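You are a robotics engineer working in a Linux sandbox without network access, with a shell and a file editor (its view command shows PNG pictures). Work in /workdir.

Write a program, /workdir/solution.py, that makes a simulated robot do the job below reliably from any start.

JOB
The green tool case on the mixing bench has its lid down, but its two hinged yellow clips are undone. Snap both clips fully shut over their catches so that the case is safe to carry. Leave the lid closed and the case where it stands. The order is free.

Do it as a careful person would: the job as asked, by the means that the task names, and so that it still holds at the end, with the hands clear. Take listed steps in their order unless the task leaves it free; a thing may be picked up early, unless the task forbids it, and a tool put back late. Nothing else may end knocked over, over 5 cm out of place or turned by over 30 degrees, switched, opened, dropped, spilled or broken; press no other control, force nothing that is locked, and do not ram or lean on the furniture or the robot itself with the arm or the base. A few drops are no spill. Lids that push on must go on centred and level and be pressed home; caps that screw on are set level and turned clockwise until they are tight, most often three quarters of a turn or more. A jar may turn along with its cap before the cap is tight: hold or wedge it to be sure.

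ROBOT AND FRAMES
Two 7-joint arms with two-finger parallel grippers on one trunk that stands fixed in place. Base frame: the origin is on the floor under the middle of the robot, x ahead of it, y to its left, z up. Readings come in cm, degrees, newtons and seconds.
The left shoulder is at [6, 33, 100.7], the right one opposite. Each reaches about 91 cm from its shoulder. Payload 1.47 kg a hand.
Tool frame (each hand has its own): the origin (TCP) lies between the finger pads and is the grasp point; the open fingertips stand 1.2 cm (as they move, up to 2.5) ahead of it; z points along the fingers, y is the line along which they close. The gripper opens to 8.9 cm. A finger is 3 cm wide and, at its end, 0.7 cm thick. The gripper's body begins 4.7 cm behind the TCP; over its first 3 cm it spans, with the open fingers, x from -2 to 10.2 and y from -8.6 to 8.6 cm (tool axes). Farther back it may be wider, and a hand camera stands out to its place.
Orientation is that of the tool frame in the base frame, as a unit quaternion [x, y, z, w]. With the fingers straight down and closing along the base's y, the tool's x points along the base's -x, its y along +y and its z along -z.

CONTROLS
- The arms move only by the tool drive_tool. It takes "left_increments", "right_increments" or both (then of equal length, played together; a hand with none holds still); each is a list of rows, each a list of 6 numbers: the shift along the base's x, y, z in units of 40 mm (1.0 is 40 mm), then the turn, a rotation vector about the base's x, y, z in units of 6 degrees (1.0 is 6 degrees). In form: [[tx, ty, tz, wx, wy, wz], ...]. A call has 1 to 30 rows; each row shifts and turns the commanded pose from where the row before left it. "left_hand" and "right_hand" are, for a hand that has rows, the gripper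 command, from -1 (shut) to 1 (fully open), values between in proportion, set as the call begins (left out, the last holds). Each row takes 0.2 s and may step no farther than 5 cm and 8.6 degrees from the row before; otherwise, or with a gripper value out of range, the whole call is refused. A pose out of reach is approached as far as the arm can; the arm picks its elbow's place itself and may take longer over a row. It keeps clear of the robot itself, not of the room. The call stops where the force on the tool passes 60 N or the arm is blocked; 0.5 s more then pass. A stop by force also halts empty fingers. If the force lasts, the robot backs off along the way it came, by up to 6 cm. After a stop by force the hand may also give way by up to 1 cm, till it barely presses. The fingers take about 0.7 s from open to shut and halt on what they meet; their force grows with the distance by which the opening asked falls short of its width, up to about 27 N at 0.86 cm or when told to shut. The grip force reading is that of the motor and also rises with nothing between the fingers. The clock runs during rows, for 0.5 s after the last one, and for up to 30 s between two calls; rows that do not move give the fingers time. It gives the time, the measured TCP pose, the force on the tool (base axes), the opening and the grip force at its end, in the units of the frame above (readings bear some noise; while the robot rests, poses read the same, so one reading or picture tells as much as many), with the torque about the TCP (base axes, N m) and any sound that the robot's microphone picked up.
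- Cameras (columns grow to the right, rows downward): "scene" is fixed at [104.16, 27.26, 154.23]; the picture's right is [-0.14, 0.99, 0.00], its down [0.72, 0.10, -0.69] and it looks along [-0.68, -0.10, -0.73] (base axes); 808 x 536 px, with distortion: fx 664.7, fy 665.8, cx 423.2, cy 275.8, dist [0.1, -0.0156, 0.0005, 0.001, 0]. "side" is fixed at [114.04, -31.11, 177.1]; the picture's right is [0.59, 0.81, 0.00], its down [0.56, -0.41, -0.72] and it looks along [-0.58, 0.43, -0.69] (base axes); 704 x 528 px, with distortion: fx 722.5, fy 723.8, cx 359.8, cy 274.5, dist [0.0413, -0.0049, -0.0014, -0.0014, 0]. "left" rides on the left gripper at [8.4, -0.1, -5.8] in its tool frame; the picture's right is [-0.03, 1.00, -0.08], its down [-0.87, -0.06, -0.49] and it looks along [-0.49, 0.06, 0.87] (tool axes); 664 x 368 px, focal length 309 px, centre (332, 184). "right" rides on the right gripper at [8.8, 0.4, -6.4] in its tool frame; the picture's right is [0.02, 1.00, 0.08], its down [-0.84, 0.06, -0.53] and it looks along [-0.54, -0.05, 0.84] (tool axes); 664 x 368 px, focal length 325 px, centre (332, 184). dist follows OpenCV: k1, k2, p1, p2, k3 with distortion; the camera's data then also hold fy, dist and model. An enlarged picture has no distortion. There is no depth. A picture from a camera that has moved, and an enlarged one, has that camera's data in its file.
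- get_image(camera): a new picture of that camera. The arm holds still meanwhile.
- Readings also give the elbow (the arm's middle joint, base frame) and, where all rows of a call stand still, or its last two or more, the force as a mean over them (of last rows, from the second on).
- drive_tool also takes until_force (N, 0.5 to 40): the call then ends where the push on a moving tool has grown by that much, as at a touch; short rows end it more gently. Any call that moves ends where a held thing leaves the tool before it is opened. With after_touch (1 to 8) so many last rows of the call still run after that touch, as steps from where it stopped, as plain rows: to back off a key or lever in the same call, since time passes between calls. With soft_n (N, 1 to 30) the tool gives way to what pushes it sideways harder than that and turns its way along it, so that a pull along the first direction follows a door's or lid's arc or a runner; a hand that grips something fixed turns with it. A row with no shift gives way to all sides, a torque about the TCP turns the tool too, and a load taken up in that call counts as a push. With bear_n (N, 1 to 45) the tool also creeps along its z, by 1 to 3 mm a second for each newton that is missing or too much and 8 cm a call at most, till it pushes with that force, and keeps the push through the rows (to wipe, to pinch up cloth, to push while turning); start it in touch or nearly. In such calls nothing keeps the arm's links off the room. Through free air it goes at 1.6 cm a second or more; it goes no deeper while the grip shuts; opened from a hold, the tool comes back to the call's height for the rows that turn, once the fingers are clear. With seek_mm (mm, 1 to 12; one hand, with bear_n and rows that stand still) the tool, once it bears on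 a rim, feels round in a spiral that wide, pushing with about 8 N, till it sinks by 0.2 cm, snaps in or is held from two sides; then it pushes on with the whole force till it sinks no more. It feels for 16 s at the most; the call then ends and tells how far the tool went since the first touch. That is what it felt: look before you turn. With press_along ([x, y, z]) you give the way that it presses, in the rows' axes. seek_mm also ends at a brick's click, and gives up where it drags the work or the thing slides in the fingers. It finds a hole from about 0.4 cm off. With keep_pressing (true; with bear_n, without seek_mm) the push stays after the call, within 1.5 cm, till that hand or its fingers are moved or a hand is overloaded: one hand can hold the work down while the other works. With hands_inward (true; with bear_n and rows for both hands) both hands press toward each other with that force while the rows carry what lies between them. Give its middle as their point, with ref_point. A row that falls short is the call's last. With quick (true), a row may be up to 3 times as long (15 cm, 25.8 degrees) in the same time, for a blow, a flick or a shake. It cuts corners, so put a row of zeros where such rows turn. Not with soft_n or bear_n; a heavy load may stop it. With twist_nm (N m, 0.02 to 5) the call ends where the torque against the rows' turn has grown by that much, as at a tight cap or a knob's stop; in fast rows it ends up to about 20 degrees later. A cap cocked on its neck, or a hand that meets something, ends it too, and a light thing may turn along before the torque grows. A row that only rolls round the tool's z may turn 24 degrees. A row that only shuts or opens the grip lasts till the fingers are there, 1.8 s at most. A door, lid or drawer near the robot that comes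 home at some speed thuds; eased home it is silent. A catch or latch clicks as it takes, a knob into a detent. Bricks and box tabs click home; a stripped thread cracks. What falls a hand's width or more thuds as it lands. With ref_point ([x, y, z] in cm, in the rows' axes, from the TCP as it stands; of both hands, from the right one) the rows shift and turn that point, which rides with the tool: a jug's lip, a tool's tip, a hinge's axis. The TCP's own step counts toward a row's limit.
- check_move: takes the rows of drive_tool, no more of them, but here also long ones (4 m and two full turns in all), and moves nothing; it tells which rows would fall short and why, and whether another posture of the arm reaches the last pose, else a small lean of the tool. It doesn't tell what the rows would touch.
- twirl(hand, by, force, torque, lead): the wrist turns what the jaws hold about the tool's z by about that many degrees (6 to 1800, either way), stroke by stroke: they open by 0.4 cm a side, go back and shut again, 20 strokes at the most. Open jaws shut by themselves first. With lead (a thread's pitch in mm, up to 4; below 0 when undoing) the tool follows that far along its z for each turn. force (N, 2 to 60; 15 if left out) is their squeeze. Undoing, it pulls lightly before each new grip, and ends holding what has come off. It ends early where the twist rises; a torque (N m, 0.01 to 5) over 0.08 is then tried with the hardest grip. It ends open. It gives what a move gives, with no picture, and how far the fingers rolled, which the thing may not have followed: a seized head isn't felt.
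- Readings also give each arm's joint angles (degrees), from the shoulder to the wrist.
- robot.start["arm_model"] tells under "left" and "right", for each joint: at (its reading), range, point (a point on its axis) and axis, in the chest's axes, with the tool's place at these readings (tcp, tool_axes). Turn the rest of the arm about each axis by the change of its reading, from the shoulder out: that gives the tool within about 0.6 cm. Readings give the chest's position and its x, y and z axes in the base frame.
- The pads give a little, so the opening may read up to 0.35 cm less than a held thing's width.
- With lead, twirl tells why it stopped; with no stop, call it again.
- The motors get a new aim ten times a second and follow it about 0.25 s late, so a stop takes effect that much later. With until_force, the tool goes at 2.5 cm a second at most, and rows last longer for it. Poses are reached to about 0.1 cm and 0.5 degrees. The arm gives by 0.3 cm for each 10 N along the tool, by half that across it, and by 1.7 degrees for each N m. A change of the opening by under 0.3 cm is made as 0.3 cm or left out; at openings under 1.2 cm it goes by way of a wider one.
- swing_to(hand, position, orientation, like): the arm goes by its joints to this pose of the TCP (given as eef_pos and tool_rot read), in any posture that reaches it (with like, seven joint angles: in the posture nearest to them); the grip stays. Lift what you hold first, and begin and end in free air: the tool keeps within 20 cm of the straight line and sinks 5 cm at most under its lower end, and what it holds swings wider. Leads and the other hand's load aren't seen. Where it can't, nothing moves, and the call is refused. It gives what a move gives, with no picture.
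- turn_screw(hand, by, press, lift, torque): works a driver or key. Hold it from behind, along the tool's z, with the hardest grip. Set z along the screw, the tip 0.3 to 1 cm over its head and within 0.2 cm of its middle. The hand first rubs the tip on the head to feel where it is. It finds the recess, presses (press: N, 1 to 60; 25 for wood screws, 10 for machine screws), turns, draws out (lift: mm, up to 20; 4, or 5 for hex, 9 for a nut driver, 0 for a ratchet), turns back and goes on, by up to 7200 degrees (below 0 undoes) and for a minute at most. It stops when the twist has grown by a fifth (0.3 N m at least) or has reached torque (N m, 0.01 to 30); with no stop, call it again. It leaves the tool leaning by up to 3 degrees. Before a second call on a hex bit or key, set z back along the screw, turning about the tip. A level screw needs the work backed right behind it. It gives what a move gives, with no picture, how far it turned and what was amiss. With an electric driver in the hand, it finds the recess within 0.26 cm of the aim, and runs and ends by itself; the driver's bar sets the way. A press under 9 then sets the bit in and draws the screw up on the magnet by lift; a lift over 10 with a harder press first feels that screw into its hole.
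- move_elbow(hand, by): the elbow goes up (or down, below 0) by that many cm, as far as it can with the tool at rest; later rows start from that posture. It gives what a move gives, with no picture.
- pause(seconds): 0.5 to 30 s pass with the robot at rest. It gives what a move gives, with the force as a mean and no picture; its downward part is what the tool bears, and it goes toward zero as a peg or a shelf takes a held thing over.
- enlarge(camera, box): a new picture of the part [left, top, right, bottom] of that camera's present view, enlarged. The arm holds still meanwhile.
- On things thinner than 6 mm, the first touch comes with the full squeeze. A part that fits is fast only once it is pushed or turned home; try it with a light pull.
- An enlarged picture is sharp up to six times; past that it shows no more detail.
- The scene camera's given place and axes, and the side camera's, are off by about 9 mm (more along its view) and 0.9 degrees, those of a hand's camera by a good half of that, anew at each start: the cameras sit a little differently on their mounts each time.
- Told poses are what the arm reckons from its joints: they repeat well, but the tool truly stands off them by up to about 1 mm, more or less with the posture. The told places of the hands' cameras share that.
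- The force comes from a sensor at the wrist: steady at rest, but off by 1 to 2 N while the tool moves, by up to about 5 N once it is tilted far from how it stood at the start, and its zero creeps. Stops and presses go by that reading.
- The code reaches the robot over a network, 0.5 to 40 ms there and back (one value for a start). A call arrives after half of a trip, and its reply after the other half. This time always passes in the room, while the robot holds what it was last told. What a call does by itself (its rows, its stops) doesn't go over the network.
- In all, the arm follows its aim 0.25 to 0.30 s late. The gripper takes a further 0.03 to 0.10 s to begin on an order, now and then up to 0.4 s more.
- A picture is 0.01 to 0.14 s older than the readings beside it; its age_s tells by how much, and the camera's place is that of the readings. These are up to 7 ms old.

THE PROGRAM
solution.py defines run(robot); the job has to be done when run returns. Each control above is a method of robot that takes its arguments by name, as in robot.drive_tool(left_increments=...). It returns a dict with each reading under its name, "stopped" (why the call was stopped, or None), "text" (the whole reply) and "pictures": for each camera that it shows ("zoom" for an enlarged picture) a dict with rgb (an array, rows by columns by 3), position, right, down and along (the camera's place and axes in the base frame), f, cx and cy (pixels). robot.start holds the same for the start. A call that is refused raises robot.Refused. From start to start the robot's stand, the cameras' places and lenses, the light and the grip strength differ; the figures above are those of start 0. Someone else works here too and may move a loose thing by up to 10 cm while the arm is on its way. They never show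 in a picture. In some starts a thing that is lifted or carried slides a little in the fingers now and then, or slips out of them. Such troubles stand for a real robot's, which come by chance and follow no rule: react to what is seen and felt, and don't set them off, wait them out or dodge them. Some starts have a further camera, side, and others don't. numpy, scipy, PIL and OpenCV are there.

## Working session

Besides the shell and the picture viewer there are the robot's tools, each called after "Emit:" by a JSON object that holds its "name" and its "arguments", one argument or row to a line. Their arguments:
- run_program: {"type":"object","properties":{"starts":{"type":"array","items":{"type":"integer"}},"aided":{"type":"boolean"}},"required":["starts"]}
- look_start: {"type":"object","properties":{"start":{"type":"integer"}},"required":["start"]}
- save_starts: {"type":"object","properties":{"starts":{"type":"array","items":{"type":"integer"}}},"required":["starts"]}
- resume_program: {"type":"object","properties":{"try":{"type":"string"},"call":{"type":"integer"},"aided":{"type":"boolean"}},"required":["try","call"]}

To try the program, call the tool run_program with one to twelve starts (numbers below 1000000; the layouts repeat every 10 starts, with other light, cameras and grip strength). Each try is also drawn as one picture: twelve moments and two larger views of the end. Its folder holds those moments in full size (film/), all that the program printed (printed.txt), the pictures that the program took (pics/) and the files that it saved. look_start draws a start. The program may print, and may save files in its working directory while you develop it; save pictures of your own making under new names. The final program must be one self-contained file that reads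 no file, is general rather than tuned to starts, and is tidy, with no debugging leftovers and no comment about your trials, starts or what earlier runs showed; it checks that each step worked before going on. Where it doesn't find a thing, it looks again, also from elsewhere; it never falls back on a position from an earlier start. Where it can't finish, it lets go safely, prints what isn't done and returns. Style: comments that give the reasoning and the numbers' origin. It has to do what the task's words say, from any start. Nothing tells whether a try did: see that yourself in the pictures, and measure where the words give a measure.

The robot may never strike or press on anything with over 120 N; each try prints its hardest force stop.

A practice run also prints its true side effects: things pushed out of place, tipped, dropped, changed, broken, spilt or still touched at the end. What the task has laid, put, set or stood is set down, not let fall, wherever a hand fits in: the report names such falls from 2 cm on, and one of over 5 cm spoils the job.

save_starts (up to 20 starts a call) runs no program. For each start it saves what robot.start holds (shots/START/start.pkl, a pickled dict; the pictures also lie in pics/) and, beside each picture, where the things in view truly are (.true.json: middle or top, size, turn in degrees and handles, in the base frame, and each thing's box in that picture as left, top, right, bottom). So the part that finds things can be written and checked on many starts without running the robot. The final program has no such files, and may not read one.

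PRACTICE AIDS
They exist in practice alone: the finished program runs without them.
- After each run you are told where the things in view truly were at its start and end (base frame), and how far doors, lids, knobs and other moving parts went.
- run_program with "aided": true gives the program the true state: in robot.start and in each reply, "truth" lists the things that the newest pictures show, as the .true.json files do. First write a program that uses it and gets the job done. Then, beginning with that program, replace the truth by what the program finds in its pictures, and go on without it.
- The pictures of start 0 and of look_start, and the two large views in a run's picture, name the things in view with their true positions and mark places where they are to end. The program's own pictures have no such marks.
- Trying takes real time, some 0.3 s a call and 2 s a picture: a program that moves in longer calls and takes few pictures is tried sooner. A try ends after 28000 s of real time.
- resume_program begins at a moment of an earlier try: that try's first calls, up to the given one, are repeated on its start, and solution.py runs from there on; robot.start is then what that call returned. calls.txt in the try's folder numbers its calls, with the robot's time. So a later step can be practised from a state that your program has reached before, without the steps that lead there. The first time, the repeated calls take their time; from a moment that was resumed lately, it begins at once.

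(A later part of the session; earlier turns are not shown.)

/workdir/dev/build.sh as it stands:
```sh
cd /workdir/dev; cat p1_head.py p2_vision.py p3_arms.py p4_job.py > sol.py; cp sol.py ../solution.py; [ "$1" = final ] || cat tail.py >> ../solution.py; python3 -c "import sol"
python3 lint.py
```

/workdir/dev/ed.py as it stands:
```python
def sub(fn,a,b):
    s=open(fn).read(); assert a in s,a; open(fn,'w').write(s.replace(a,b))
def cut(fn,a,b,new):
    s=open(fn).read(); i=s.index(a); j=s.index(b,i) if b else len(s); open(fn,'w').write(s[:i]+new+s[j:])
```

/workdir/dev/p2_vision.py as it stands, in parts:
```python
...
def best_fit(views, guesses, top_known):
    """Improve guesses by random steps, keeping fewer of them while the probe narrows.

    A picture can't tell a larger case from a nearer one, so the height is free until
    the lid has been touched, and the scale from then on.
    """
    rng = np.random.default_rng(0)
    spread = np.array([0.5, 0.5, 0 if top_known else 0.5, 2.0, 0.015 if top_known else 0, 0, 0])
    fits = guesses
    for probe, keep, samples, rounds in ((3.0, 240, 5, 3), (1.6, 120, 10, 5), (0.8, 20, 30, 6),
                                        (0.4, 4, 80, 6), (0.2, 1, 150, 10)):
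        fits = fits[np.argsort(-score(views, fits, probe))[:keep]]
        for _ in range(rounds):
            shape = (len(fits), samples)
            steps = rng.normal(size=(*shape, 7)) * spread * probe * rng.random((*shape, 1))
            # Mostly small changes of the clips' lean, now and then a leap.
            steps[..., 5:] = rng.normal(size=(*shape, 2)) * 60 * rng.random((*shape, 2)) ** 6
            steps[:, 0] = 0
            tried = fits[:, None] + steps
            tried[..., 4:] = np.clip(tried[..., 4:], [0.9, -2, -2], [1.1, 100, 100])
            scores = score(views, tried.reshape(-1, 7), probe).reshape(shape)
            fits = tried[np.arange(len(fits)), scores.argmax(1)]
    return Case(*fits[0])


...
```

View /workdir/runs/036_start205/film.png

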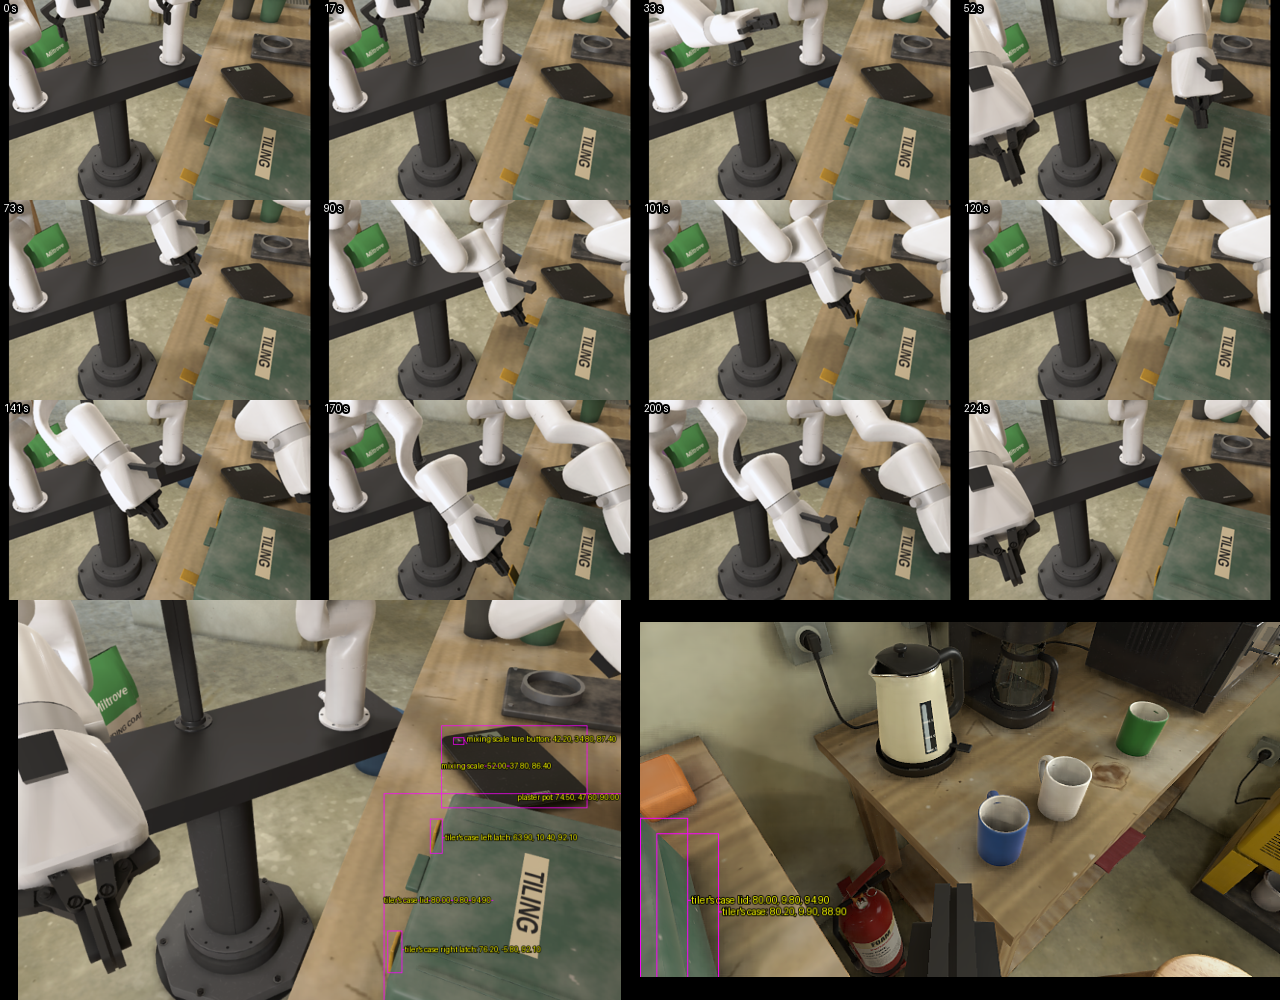

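View /workdir/runs/036_start202/film.png

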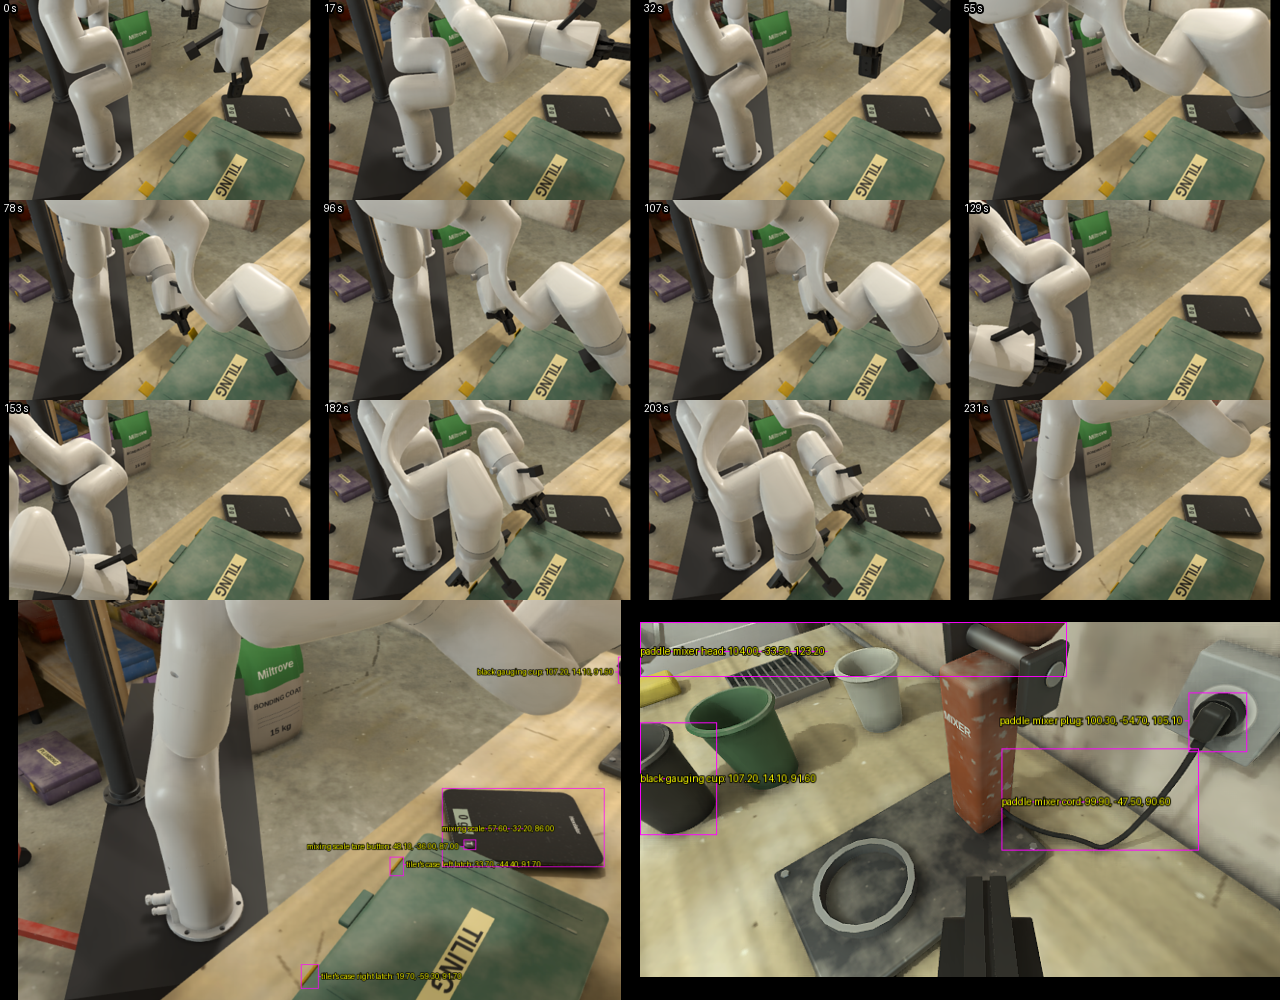

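```bash
cd /workdir/dev && python3 - <<'EOF'
from ed import *
sub('p2_vision.py','for probe, keep, samples, rounds in ((3.0, 240, 5, 3), (1.6, 120, 10, 5), (0.8, 20, 30, 6),\n                                        (0.4','for probe, keep, variants, rounds in ((3.0, 240, 5, 3), (1.6, 120, 10, 5), (0.8, 20, 30, 6),\n                                          (0.4')
sub('p2_vision.py','shape = (len(fits), samples)','shape = (len(fits), variants)')
EOF
sh build.sh final; cp ../solution.py final_v2.py; diff final_v1.py final_v2.py
```

```text
178,179c178,179
<     for probe, keep, samples, rounds in ((3.0, 240, 5, 3), (1.6, 120, 10, 5), (0.8, 20, 30, 6),
<                                         (0.4, 4, 80, 6), (0.2, 1, 150, 10)):
---
>     for probe, keep, variants, rounds in ((3.0, 240, 5, 3), (1.6, 120, 10, 5), (0.8, 20, 30, 6),
>                                           (0.4, 4, 80, 6), (0.2, 1, 150, 10)):
182c182
<             shape = (len(fits), samples)
---
>             shape = (len(fits), variants)
```

Emit:
{"name": "run_program", "arguments": {
  "starts": [310,320,330,315,325,335,317,327,312,322,319,311]
}}

```text
start 310: the program ran to its end; ended at 213 s after 134 calls; force stops 0; side effects: none; picture: runs/037_start310/film.png
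truly, at the start (base frame, cm): tiler's case left latch middle [55.6, 23.4, 91.1], turned to 80.0 degrees (shut 0.0, open 80.0); tiler's case right latch middle [75.3, 18.0, 91.1], turned to 80.0 degrees (shut 0.0, open 80.0); mixing scale tare button middle [41.3, 54.1, 87.9], slid to -0.0 (shut 0.0, open 0.2); tiler's case lid middle [69.2, 34.4, 95.5], turned to -0.0 degrees (shut 0.0, open 105.0); tiler's case middle [69.3, 34.6, 89.4], turned -15.0 degrees; mixing scale middle [40.0, 64.2, 86.9], turned -25.0 degrees
truly, at the end (base frame, cm): tiler's case left latch middle [56.1, 24.9, 92.6], turned to 0.0 degrees (shut 0.0, open 80.0); tiler's case right latch middle [75.8, 19.6, 92.6], turned to 0.0 degrees (shut 0.0, open 80.0); tiler's case lid middle [69.2, 34.2, 95.5], turned to -0.0 degrees (shut 0.0, open 105.0); tiler's case middle [69.2, 34.4, 89.4], turned -15.0 degrees; paint pot middle [87.0, 53.5, 91.5], turned 30.0 degrees; orange sponge middle [98.0, 40.6, 88.0]; primer pot middle [72.7, 61.2, 91.0], turned 14.0 degrees; mug middle [92.3, -13.1, 80.8], turned -42.0 degrees
truly, parts that move: tiler's case left latch turns from 0 (shut) to 80 (open) degrees: 80 at the start, -0 to 80 on the way, 0 at the end; tiler's case right latch turns from 0 (shut) to 80 (open) degrees: 80 at the start, -0 to 80 on the way, 0 at the end; mixing scale tare button slides from 0 (shut) to 2 (open) mm: -0 at the start, -0 to -0 on the way, -0 at the end; tiler's case lid turns from 0 (shut) to 105 (open) degrees: -0 at the start, -0 to -0 on the way, -0 at the end
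The left clip is shut.
The right clip is shut.

start 320: the program ran to its end; ended at 208 s after 125 calls; force stops 0; side effects: none; picture: runs/037_start320/film.png
truly, at the start (base frame, cm): tiler's case left latch middle [55.6, 23.4, 91.1], turned to 80.0 degrees (shut 0.0, open 80.0); tiler's case right latch middle [75.3, 18.0, 91.1], turned to 80.0 degrees (shut 0.0, open 80.0); mixing scale tare button middle [41.3, 54.1, 87.9], slid to -0.0 (shut 0.0, open 0.2); tiler's case lid middle [69.2, 34.4, 95.5], turned to -0.0 degrees (shut 0.0, open 105.0); tiler's case middle [69.3, 34.6, 89.4], turned -15.0 degrees; mixing scale middle [40.0, 64.2, 86.9], turned -25.0 degrees; primer pot middle [72.7, 61.2, 91.0], turned 14.0 degrees; plaster pot middle [56.1, 79.2, 90.5], turned 2.0 degrees
truly, at the end (base frame, cm): tiler's case left latch middle [56.1, 24.9, 92.6], turned to 0.0 degrees (shut 0.0, open 80.0); tiler's case right latch middle [75.8, 19.6, 92.6], turned to 0.0 degrees (shut 0.0, open 80.0); tiler's case lid middle [69.2, 34.2, 95.5], turned to -0.0 degrees (shut 0.0, open 105.0); tiler's case middle [69.3, 34.4, 89.4], turned -15.0 degrees; paint pot middle [87.0, 53.5, 91.5], turned 30.0 degrees; orange sponge middle [98.0, 40.6, 88.0]; primer pot middle [72.7, 61.2, 91.0], turned 14.0 degrees; mug middle [92.3, -13.1, 80.8], turned -42.0 degrees
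truly, parts that move: tiler's case left latch turns from 0 (shut) to 80 (open) degrees: 80 at the start, -0 to 80 on the way, 0 at the end; tiler's case right latch turns from 0 (shut) to 80 (open) degrees: 80 at the start, -0 to 80 on the way, 0 at the end; mixing scale tare button slides from 0 (shut) to 2 (open) mm: -0 at the start, -0 to -0 on the way, -0 at the end; tiler's case lid turns from 0 (shut) to 105 (open) degrees: -0 at the start, -0 to -0 on the way, -0 at the end
The left clip is shut.
The right clip is shut.

start 330: the program ran to its end; ended at 192 s after 112 calls; force stops 0; side effects: none; picture: runs/037_start330/film.png
truly, at the start (base frame, cm): tiler's case left latch middle [55.6, 23.4, 91.1], turned to 80.0 degrees (shut 0.0, open 80.0); tiler's case right latch middle [75.3, 18.0, 91.1], turned to 80.0 degrees (shut 0.0, open 80.0); mixing scale tare button middle [41.3, 54.1, 87.9], slid to -0.0 (shut 0.0, open 0.2); tiler's case lid middle [69.2, 34.4, 95.5], turned to -0.0 degrees (shut 0.0, open 105.0); tiler's case middle [69.3, 34.6, 89.4], turned -15.0 degrees; mixing scale middle [40.0, 64.2, 86.9], turned -25.0 degrees
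truly, at the end (base frame, cm): tiler's case left latch middle [56.1, 24.8, 92.6], turned to 0.0 degrees (shut 0.0, open 80.0); tiler's case right latch middle [75.8, 19.5, 92.6], turned to 0.0 degrees (shut 0.0, open 80.0); tiler's case lid middle [69.2, 34.1, 95.5], turned to -0.0 degrees (shut 0.0, open 105.0); tiler's case middle [69.2, 34.3, 89.4], turned -15.0 degrees; paint pot middle [87.0, 53.6, 91.5], turned 30.0 degrees; orange sponge middle [98.0, 40.6, 88.0]; primer pot middle [72.7, 61.2, 91.0], turned 14.0 degrees; mug middle [92.3, -13.1, 80.8], turned -42.0 degrees
truly, parts that move: tiler's case left latch turns from 0 (shut) to 80 (open) degrees: 80 at the start, -0 to 80 on the way, 0 at the end; tiler's case right latch turns from 0 (shut) to 80 (open) degrees: 80 at the start, -0 to 80 on the way, 0 at the end; mixing scale tare button slides from 0 (shut) to 2 (open) mm: -0 at the start, -0 to -0 on the way, -0 at the end; tiler's case lid turns from 0 (shut) to 105 (open) degrees: -0 at the start, -0 to -0 on the way, -0 at the end
The left clip is shut.
The right clip is shut.

start 315: the program ran to its end; ended at 206 s after 125 calls; force stops 0; side effects: none; picture: runs/037_start315/film.png
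truly, at the start (base frame, cm): tiler's case left latch middle [62.8, 9.7, 90.6], turned to 80.0 degrees (shut 0.0, open 80.0); tiler's case right latch middle [74.8, -6.8, 90.6], turned to 80.0 degrees (shut 0.0, open 80.0); mixing scale tare button middle [42.2, 34.8, 87.4], slid to -0.0 (shut 0.0, open 0.2); mixing scale middle [52.0, 37.8, 86.4], turned -105.0 degrees; tiler's case lid middle [80.2, 9.8, 94.9], turned to -0.0 degrees (shut 0.0, open 105.0); tiler's case middle [80.4, 9.9, 88.9], turned -54.0 degrees
truly, at the end (base frame, cm): tiler's case left latch middle [64.1, 10.7, 92.1], turned to 0.0 degrees (shut 0.0, open 80.0); tiler's case right latch middle [76.2, -5.7, 92.1], turned to 0.0 degrees (shut 0.0, open 80.0); primer pot middle [88.5, 41.0, 90.5], turned 14.0 degrees; plaster pot middle [74.5, 47.6, 90.0], turned 74.0 degrees; tiler's case lid middle [80.2, 9.8, 94.9], turned to -0.0 degrees (shut 0.0, open 105.0); paint pot middle [100.1, 27.0, 91.0], turned 58.0 degrees; tiler's case middle [80.3, 9.9, 88.9], turned -54.0 degrees; mixing scale middle [52.0, 37.8, 86.4], turned -105.0 degrees; paddle mixer plug middle [73.0, 73.3, 105.5], turned -49.0 degrees; mixing scale tare button middle [42.2, 34.8, 87.4], slid to -0.0 (shut 0.0, open 0.2)
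truly, parts that move: tiler's case left latch turns from 0 (shut) to 80 (open) degrees: 80 at the start, -0 to 80 on the way, 0 at the end; tiler's case right latch turns from 0 (shut) to 80 (open) degrees: 80 at the start, -0 to 80 on the way, 0 at the end; mixing scale tare button slides from 0 (shut) to 2 (open) mm: -0 at the start, -0 to -0 on the way, -0 at the end; tiler's case lid turns from 0 (shut) to 105 (open) degrees: -0 at the start, -0 to -0 on the way, -0 at the end
The left clip is shut.
The right clip is shut.

start 325: the program ran to its end; ended at 202 s after 120 calls; force stops 0; side effects: none; picture: runs/037_start325/film.png
truly, at the start (base frame, cm): tiler's case left latch middle [62.8, 9.7, 90.6], turned to 80.0 degrees (shut 0.0, open 80.0); tiler's case right latch middle [74.8, -6.8, 90.6], turned to 80.0 degrees (shut 0.0, open 80.0); mixing scale tare button middle [42.2, 34.8, 87.4], slid to -0.0 (shut 0.0, open 0.2); mixing scale middle [52.0, 37.8, 86.4], turned -105.0 degrees
truly, at the end (base frame, cm): tiler's case left latch middle [64.1, 10.7, 92.1], turned to 0.0 degrees (shut 0.0, open 80.0); tiler's case right latch middle [76.2, -5.8, 92.1], turned to 0.0 degrees (shut 0.0, open 80.0); primer pot middle [88.5, 41.0, 90.5], turned 14.0 degrees; plaster pot middle [74.5, 47.6, 90.0], turned 74.0 degrees; tiler's case lid middle [80.2, 9.8, 94.9], turned to -0.0 degrees (shut 0.0, open 105.0); paint pot middle [100.1, 27.0, 91.0], turned 58.0 degrees; tiler's case middle [80.3, 9.9, 88.9], turned -54.0 degrees; mixing scale middle [52.0, 37.8, 86.4], turned -105.0 degrees; paddle mixer plug middle [73.0, 73.3, 105.5], turned -49.0 degrees; mixing scale tare button middle [42.2, 34.8, 87.4], slid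 to -0.0 (shut 0.0, open 0.2)
truly, parts that move: tiler's case left latch turns from 0 (shut) to 80 (open) degrees: 80 at the start, -0 to 80 on the way, 0 at the end; tiler's case right latch turns from 0 (shut) to 80 (open) degrees: 80 at the start, 0 to 80 on the way, 0 at the end; mixing scale tare button slides from 0 (shut) to 2 (open) mm: -0 at the start, -0 to -0 on the way, -0 at the end; tiler's case lid turns from 0 (shut) to 105 (open) degrees: -0 at the start, -0 to -0 on the way, -0 at the end
The left clip is shut.
The right clip is shut.

start 335: the program ran to its end; ended at 211 s after 121 calls; force stops 0; side effects: none; picture: runs/037_start335/film.png
truly, at the start (base frame, cm): tiler's case left latch middle [62.8, 9.7, 90.6], turned to 80.0 degrees (shut 0.0, open 80.0); tiler's case right latch middle [74.8, -6.8, 90.6], turned to 80.0 degrees (shut 0.0, open 80.0); mixing scale tare button middle [42.2, 34.8, 87.4], slid to -0.0 (shut 0.0, open 0.2); mixing scale middle [52.0, 37.8, 86.4], turned -105.0 degrees
truly, at the end (base frame, cm): tiler's case left latch middle [64.2, 10.8, 92.1], turned to 0.0 degrees (shut 0.0, open 80.0); tiler's case right latch middle [76.2, -5.7, 92.1], turned to 0.0 degrees (shut 0.0, open 80.0); primer pot middle [88.5, 41.0, 90.5], turned 14.0 degrees; plaster pot middle [74.5, 47.6, 90.0], turned 74.0 degrees; tiler's case lid middle [80.2, 9.8, 94.9], turned to -0.0 degrees (shut 0.0, open 105.0); paint pot middle [100.1, 27.0, 91.0], turned 58.0 degrees; tiler's case middle [80.4, 9.9, 88.9], turned -54.0 degrees; mixing scale middle [52.0, 37.8, 86.4], turned -105.0 degrees; paddle mixer plug middle [73.0, 73.3, 105.5], turned -49.0 degrees; mixing scale tare button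 middle [42.2, 34.8, 87.4], slid to -0.0 (shut 0.0, open 0.2)
truly, parts that move: tiler's case left latch turns from 0 (shut) to 80 (open) degrees: 80 at the start, -0 to 80 on the way, 0 at the end; tiler's case right latch turns from 0 (shut) to 80 (open) degrees: 80 at the start, -0 to 80 on the way, 0 at the end; mixing scale tare button slides from 0 (shut) to 2 (open) mm: -0 at the start, -0 to -0 on the way, -0 at the end; tiler's case lid turns from 0 (shut) to 105 (open) degrees: -0 at the start, -0 to -0 on the way, -0 at the end
The left clip is shut.
The right clip is shut.

start 317: the program ran to its end; ended at 196 s after 116 calls; force stops 0; side effects: none; picture: runs/037_start317/film.png
truly, at the start (base frame, cm): tiler's case left latch middle [51.9, -11.7, 90.2], turned to 80.0 degrees (shut 0.0, open 80.0); tiler's case right latch middle [67.4, -24.9, 90.2], turned to 80.0 degrees (shut 0.0, open 80.0); tiler's case lid middle [68.8, -7.5, 94.5], turned to -0.0 degrees (shut 0.0, open 105.0); mixing scale tare button middle [60.1, 22.6, 87.0], slid to -0.0 (shut 0.0, open 0.2); tiler's case middle [68.9, -7.3, 88.4], turned -40.0 degrees; mixing scale middle [62.4, 32.6, 85.9], turned -45.0 degrees
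truly, at the end (base frame, cm): tiler's case left latch middle [53.0, -10.4, 91.6], turned to 0.0 degrees (shut 0.0, open 80.0); tiler's case right latch middle [68.6, -23.5, 91.6], turned to 0.0 degrees (shut 0.0, open 80.0); plaster pot middle [87.1, 28.9, 89.6], turned -24.0 degrees; mixing scale middle [62.4, 32.6, 85.9], turned -45.0 degrees; paddle mixer plug middle [103.8, 49.6, 105.0], turned -86.0 degrees; tiler's case lid middle [68.8, -7.5, 94.5], turned to -0.0 degrees (shut 0.0, open 105.0); mixing scale tare button middle [60.1, 22.6, 87.0], slid to -0.0 (shut 0.0, open 0.2); orange sponge middle [98.4, -22.0, 87.1]; primer pot middle [90.8, 9.3, 90.1], turned -53.0 degrees; paddle mixer cord middle [97.7, 53.2, 90.5]; tiler's case middle [68.9, -7.3, 88.4], turned -40.0 degrees; kettle lid middle [94.7, -66.0, 96.5], turned to -0.0 degrees (shut 0.0, open 82.0); paint pot middle [99.0, -7.8, 90.6], turned 19.0 degrees; kettle plug middle [111.5, -54.1, 97.0], turned -86.0 degrees
truly, parts that move: tiler's case left latch turns from 0 (shut) to 80 (open) degrees: 80 at the start, -0 to 80 on the way, 0 at the end; tiler's case right latch turns from 0 (shut) to 80 (open) degrees: 80 at the start, -0 to 80 on the way, 0 at the end; tiler's case lid turns from 0 (shut) to 105 (open) degrees: -0 at the start, -0 to -0 on the way, -0 at the end; mixing scale tare button slides from 0 (shut) to 2 (open) mm: -0 at the start, -0 to -0 on the way, -0 at the end; kettle lid turns from 0 (shut) to 82 (open) degrees: -0 at the start, -0 to -0 on the way, -0 at the end
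The left clip is shut.
The right clip is shut.

start 327: the program ran to its end; ended at 220 s after 139 calls; force stops 0; side effects: none; picture: runs/037_start327/film.png
truly, at the start (base frame, cm): tiler's case left latch middle [51.9, -11.7, 90.2], turned to 80.0 degrees (shut 0.0, open 80.0); tiler's case right latch middle [67.4, -24.9, 90.2], turned to 80.0 degrees (shut 0.0, open 80.0); tiler's case lid middle [68.8, -7.5, 94.5], turned to -0.0 degrees (shut 0.0, open 105.0); tiler's case middle [68.9, -7.3, 88.4], turned -40.0 degrees; mixing scale tare button middle [60.1, 22.6, 87.0], slid to -0.0 (shut 0.0, open 0.2); mixing scale middle [62.4, 32.6, 85.9], turned -45.0 degrees
truly, at the end (base frame, cm): tiler's case left latch middle [53.0, -10.4, 91.6], turned to 0.0 degrees (shut 0.0, open 80.0); tiler's case right latch middle [68.6, -23.5, 91.6], turned to -0.0 degrees (shut 0.0, open 80.0); plaster pot middle [87.1, 28.9, 89.6], turned -24.0 degrees; mixing scale middle [62.4, 32.6, 85.9], turned -45.0 degrees; paddle mixer plug middle [103.8, 49.6, 105.0], turned -86.0 degrees; tiler's case lid middle [68.7, -7.5, 94.5], turned to -0.0 degrees (shut 0.0, open 105.0); mixing scale tare button middle [60.1, 22.6, 87.0], slid to -0.0 (shut 0.0, open 0.2); paddle mixer head middle [88.3, 64.5, 123.1], turned to 60.0 degrees (shut 0.0, open 60.0); orange sponge middle [98.4, -22.0, 87.1]; primer pot middle [90.8, 9.3, 90.1], turned -53.0 degrees; paddle mixer cord middle [97.7, 53.2, 90.5]; tiler's case middle [68.9, -7.3, 88.4], turned -40.0 degrees; kettle lid middle [94.7, -66.0, 96.5], turned to -0.0 degrees (shut 0.0, open 82.0); paint pot middle [99.0, -7.8, 90.6], turned 19.0 degrees; kettle plug middle [111.5, -54.1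, 97.0], turned -86.0 degrees
truly, parts that move: tiler's case left latch turns from 0 (shut) to 80 (open) degrees: 80 at the start, -0 to 80 on the way, 0 at the end; tiler's case right latch turns from 0 (shut) to 80 (open) degrees: 80 at the start, -0 to 80 on the way, -0 at the end; tiler's case lid turns from 0 (shut) to 105 (open) degrees: -0 at the start, -0 to -0 on the way, -0 at the end; mixing scale tare button slides from 0 (shut) to 2 (open) mm: -0 at the start, -0 to -0 on the way, -0 at the end; paddle mixer head turns from 0 (shut) to 60 (open) degrees: 60 at the start, 60 to 60 on the way, 60 at the end; kettle lid turns from 0 (shut) to 82 (open) degrees: -0 at the start, -0 to -0 on the way, -0 at the end
The left clip is shut.
The right clip is shut.

start 312: the program ran to its end; ended at 241 s after 132 calls; force stops 0; side effects: none; picture: runs/037_start312/film.png
truly, at the start (base frame, cm): tiler's case left latch middle [32.5, -43.2, 90.2], turned to 80.0 degrees (shut 0.0, open 80.0); tiler's case right latch middle [18.4, -58.0, 90.2], turned to 80.0 degrees (shut 0.0, open 80.0); tiler's case lid middle [35.7, -60.3, 94.6], turned to -0.0 degrees (shut 0.0, open 105.0); tiler's case middle [35.9, -60.5, 88.5], turned -134.0 degrees; mixing scale tare button middle [48.1, -36.0, 87.0], slid to -0.0 (shut 0.0, open 0.2); primer pot middle [58.9, -70.1, 90.1], turned -50.0 degrees; paint pot middle [46.6, -78.3, 90.6], turned -46.0 degrees; mixing scale middle [57.6, -32.2, 86.0], turned -100.0 degrees; plaster pot middle [74.6, -54.6, 89.6], turned -64.0 degrees
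truly, at the end (base frame, cm): tiler's case left latch middle [33.7, -44.4, 91.7], turned to 0.0 degrees (shut 0.0, open 80.0); tiler's case right latch middle [19.7, -59.3, 91.7], turned to 0.0 degrees (shut 0.0, open 80.0); paddle mixer head middle [104.0, -33.5, 123.2], turned to 60.0 degrees (shut 0.0, open 60.0); paddle mixer plug middle [100.3, -54.7, 105.1], turned -142.0 degrees; plaster pot middle [74.6, -54.6, 89.6], turned -64.0 degrees; mixing scale middle [57.6, -32.2, 86.0], turned -100.0 degrees; paddle mixer cord middle [99.9, -47.5, 90.6]; mixing scale tare button middle [48.1, -36.0, 87.0], slid to -0.0 (shut 0.0, open 0.2); black gauging cup middle [107.2, 14.1, 91.6], turned -52.0 degrees
truly, parts that move: tiler's case left latch turns from 0 (shut) to 80 (open) degrees: 80 at the start, -0 to 80 on the way, 0 at the end; tiler's case right latch turns from 0 (shut) to 80 (open) degrees: 80 at the start, -0 to 80 on the way, 0 at the end; tiler's case lid turns from 0 (shut) to 105 (open) degrees: -0 at the start, -0 to -0 on the way, -0 at the end; mixing scale tare button slides from 0 (shut) to 2 (open) mm: -0 at the start, -0 to -0 on the way, -0 at the end; paddle mixer head turns from 0 (shut) to 60 (open) degrees: 60 at the start, 60 to 60 on the way, 60 at the end
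The right clip: the arms can't take it between them.
The right clip: the arms can't take it between them.
The left clip is shut.
The right clip is shut.

start 322: the program ran to its end; ended at 228 s after 123 calls; force stops 0; side effects: none; picture: runs/037_start322/film.png
truly, at the start (base frame, cm): tiler's case left latch middle [32.5, -43.2, 90.2], turned to 80.0 degrees (shut 0.0, open 80.0); tiler's case right latch middle [18.4, -58.0, 90.2], turned to 80.0 degrees (shut 0.0, open 80.0); tiler's case lid middle [35.7, -60.3, 94.6], turned to -0.0 degrees (shut 0.0, open 105.0); mixing scale tare button middle [48.1, -36.0, 87.0], slid to -0.0 (shut 0.0, open 0.2); tiler's case middle [35.9, -60.5, 88.5], turned -134.0 degrees; mixing scale middle [57.6, -32.2, 86.0], turned -100.0 degrees; primer pot middle [58.9, -70.1, 90.1], turned -50.0 degrees
truly, at the end (base frame, cm): tiler's case left latch middle [33.6, -44.4, 91.7], turned to 0.0 degrees (shut 0.0, open 80.0); tiler's case right latch middle [19.6, -59.3, 91.7], turned to 0.0 degrees (shut 0.0, open 80.0); paddle mixer head middle [104.0, -33.5, 123.2], turned to 60.0 degrees (shut 0.0, open 60.0); paddle mixer plug middle [100.3, -54.7, 105.1], turned -142.0 degrees; plaster pot middle [74.6, -54.6, 89.6], turned -64.0 degrees; mixing scale middle [57.6, -32.2, 86.0], turned -100.0 degrees; paddle mixer cord middle [99.9, -47.5, 90.6]; mixing scale tare button middle [48.1, -36.0, 87.0], slid to -0.0 (shut 0.0, open 0.2); black gauging cup middle [107.2, 14.1, 91.6], turned -52.0 degrees
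truly, parts that move: tiler's case left latch turns from 0 (shut) to 80 (open) degrees: 80 at the start, -0 to 80 on the way, 0 at the end; tiler's case right latch turns from 0 (shut) to 80 (open) degrees: 80 at the start, -0 to 80 on the way, 0 at the end; tiler's case lid turns from 0 (shut) to 105 (open) degrees: -0 at the start, -0 to -0 on the way, -0 at the end; mixing scale tare button slides from 0 (shut) to 2 (open) mm: -0 at the start, -0 to -0 on the way, -0 at the end; paddle mixer head turns from 0 (shut) to 60 (open) degrees: 60 at the start, 60 to 60 on the way, 60 at the end
The right clip: the arms can't take it between them.
The right clip: the arms can't take it between them.
The left clip is shut.
The right clip is shut.

start 319: the program ran to its end; ended at 297 s after 167 calls; force stops 0; side effects: none; picture: runs/037_start319/film.png
truly, at the start (base frame, cm): tiler's case left latch middle [42.5, -28.0, 90.3], turned to 80.0 degrees (shut 0.0, open 80.0); tiler's case right latch middle [33.0, -46.1, 90.3], turned to 80.0 degrees (shut 0.0, open 80.0); tiler's case lid middle [50.3, -43.7, 94.6], turned to -0.0 degrees (shut 0.0, open 105.0); tiler's case middle [50.4, -43.8, 88.6], turned -118.0 degrees; mixing scale tare button middle [60.0, -19.4, 87.1], slid to -0.0 (shut 0.0, open 0.2); mixing scale middle [69.3, -15.2, 86.1], turned -98.0 degrees; paint pot middle [62.9, -66.4, 90.7], turned -80.0 degrees
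truly, at the end (base frame, cm): tiler's case left latch middle [44.0, -29.0, 91.8], turned to 0.0 degrees (shut 0.0, open 80.0); tiler's case right latch middle [34.6, -47.1, 91.8], turned to 0.0 degrees (shut 0.0, open 80.0); plaster pot middle [87.1, -29.5, 89.7], turned -90.0 degrees; primer pot middle [75.0, -51.7, 90.2], turned -29.0 degrees; mixing scale middle [69.3, -15.2, 86.1], turned -98.0 degrees; tiler's case lid middle [50.3, -43.8, 94.6], turned to -0.0 degrees (shut 0.0, open 105.0); paddle mixer plug middle [110.9, -29.5, 105.2], turned -130.0 degrees; black gauging cup middle [103.5, 39.3, 91.7], turned -40.0 degrees; tiler's case middle [50.4, -43.9, 88.6], turned -118.0 degrees; paddle mixer cord middle [109.1, -22.6, 90.7]; paddle mixer head middle [110.1, -8.0, 123.2], turned to 60.0 degrees (shut 0.0, open 60.0); paint pot middle [63.0, -66.4, 90.7], turned -80.0 degrees; green gauging cup middle [114.3, 30.3, 91.7], turned -40.0 degrees
truly, parts that move: tiler's case left latch turns from 0 (shut) to 80 (open) degrees: 80 at the start, -0 to 80 on the way, 0 at the end; tiler's case right latch turns from 0 (shut) to 80 (open) degrees: 80 at the start, -0 to 80 on the way, 0 at the end; tiler's case lid turns from 0 (shut) to 105 (open) degrees: -0 at the start, -0 to -0 on the way, -0 at the end; mixing scale tare button slides from 0 (shut) to 2 (open) mm: -0 at the start, -0 to -0 on the way, -0 at the end; paddle mixer head turns from 0 (shut) to 60 (open) degrees: 60 at the start, 60 to 60 on the way, 60 at the end
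The right clip: something stands close behind the case.
The right clip: something is in the way in front of it.
The left clip is shut.
The right clip is shut.

start 311: the program ran to its end; ended at 201 s after 116 calls; force stops 0; side effects: none; picture: runs/037_start311/film.png
truly, at the start (base frame, cm): tiler's case left latch middle [66.3, -0.2, 92.1], turned to 80.0 degrees (shut 0.0, open 80.0); tiler's case right latch middle [51.3, -13.9, 92.1], turned to 80.0 degrees (shut 0.0, open 80.0); mixing scale tare button middle [60.8, 9.8, 88.9], slid to -0.0 (shut 0.0, open 0.2); tiler's case lid middle [68.3, -17.5, 96.4], turned to -0.0 degrees (shut 0.0, open 105.0); mixing scale middle [64.3, 19.4, 87.9], turned -53.0 degrees; tiler's case middle [68.5, -17.6, 90.4], turned -138.0 degrees
truly, at the end (base frame, cm): tiler's case left latch middle [67.5, -1.5, 93.6], turned to 0.0 degrees (shut 0.0, open 80.0); tiler's case right latch middle [52.4, -15.2, 93.6], turned to 0.0 degrees (shut 0.0, open 80.0); tiler's case lid middle [68.3, -17.5, 96.4], turned to -0.0 degrees (shut 0.0, open 105.0); tiler's case middle [68.5, -17.6, 90.4], turned -138.0 degrees; orange sponge middle [95.0, -35.6, 89.0]; mixing scale middle [64.3, 19.4, 87.9], turned -53.0 degrees; paint pot middle [98.0, -18.9, 92.5], turned -59.0 degrees; mixing scale tare button middle [60.8, 9.8, 88.9], slid to -0.0 (shut 0.0, open 0.2); primer pot middle [94.5, 3.5, 92.0], turned -29.0 degrees
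truly, parts that move: tiler's case left latch turns from 0 (shut) to 80 (open) degrees: 80 at the start, -0 to 80 on the way, 0 at the end; tiler's case right latch turns from 0 (shut) to 80 (open) degrees: 80 at the start, 0 to 80 on the way, 0 at the end; mixing scale tare button slides from 0 (shut) to 2 (open) mm: -0 at the start, -0 to -0 on the way, -0 at the end; tiler's case lid turns from 0 (shut) to 105 (open) degrees: -0 at the start, -0 to -0 on the way, -0 at the end
The left clip is shut.
The right clip is shut.
```

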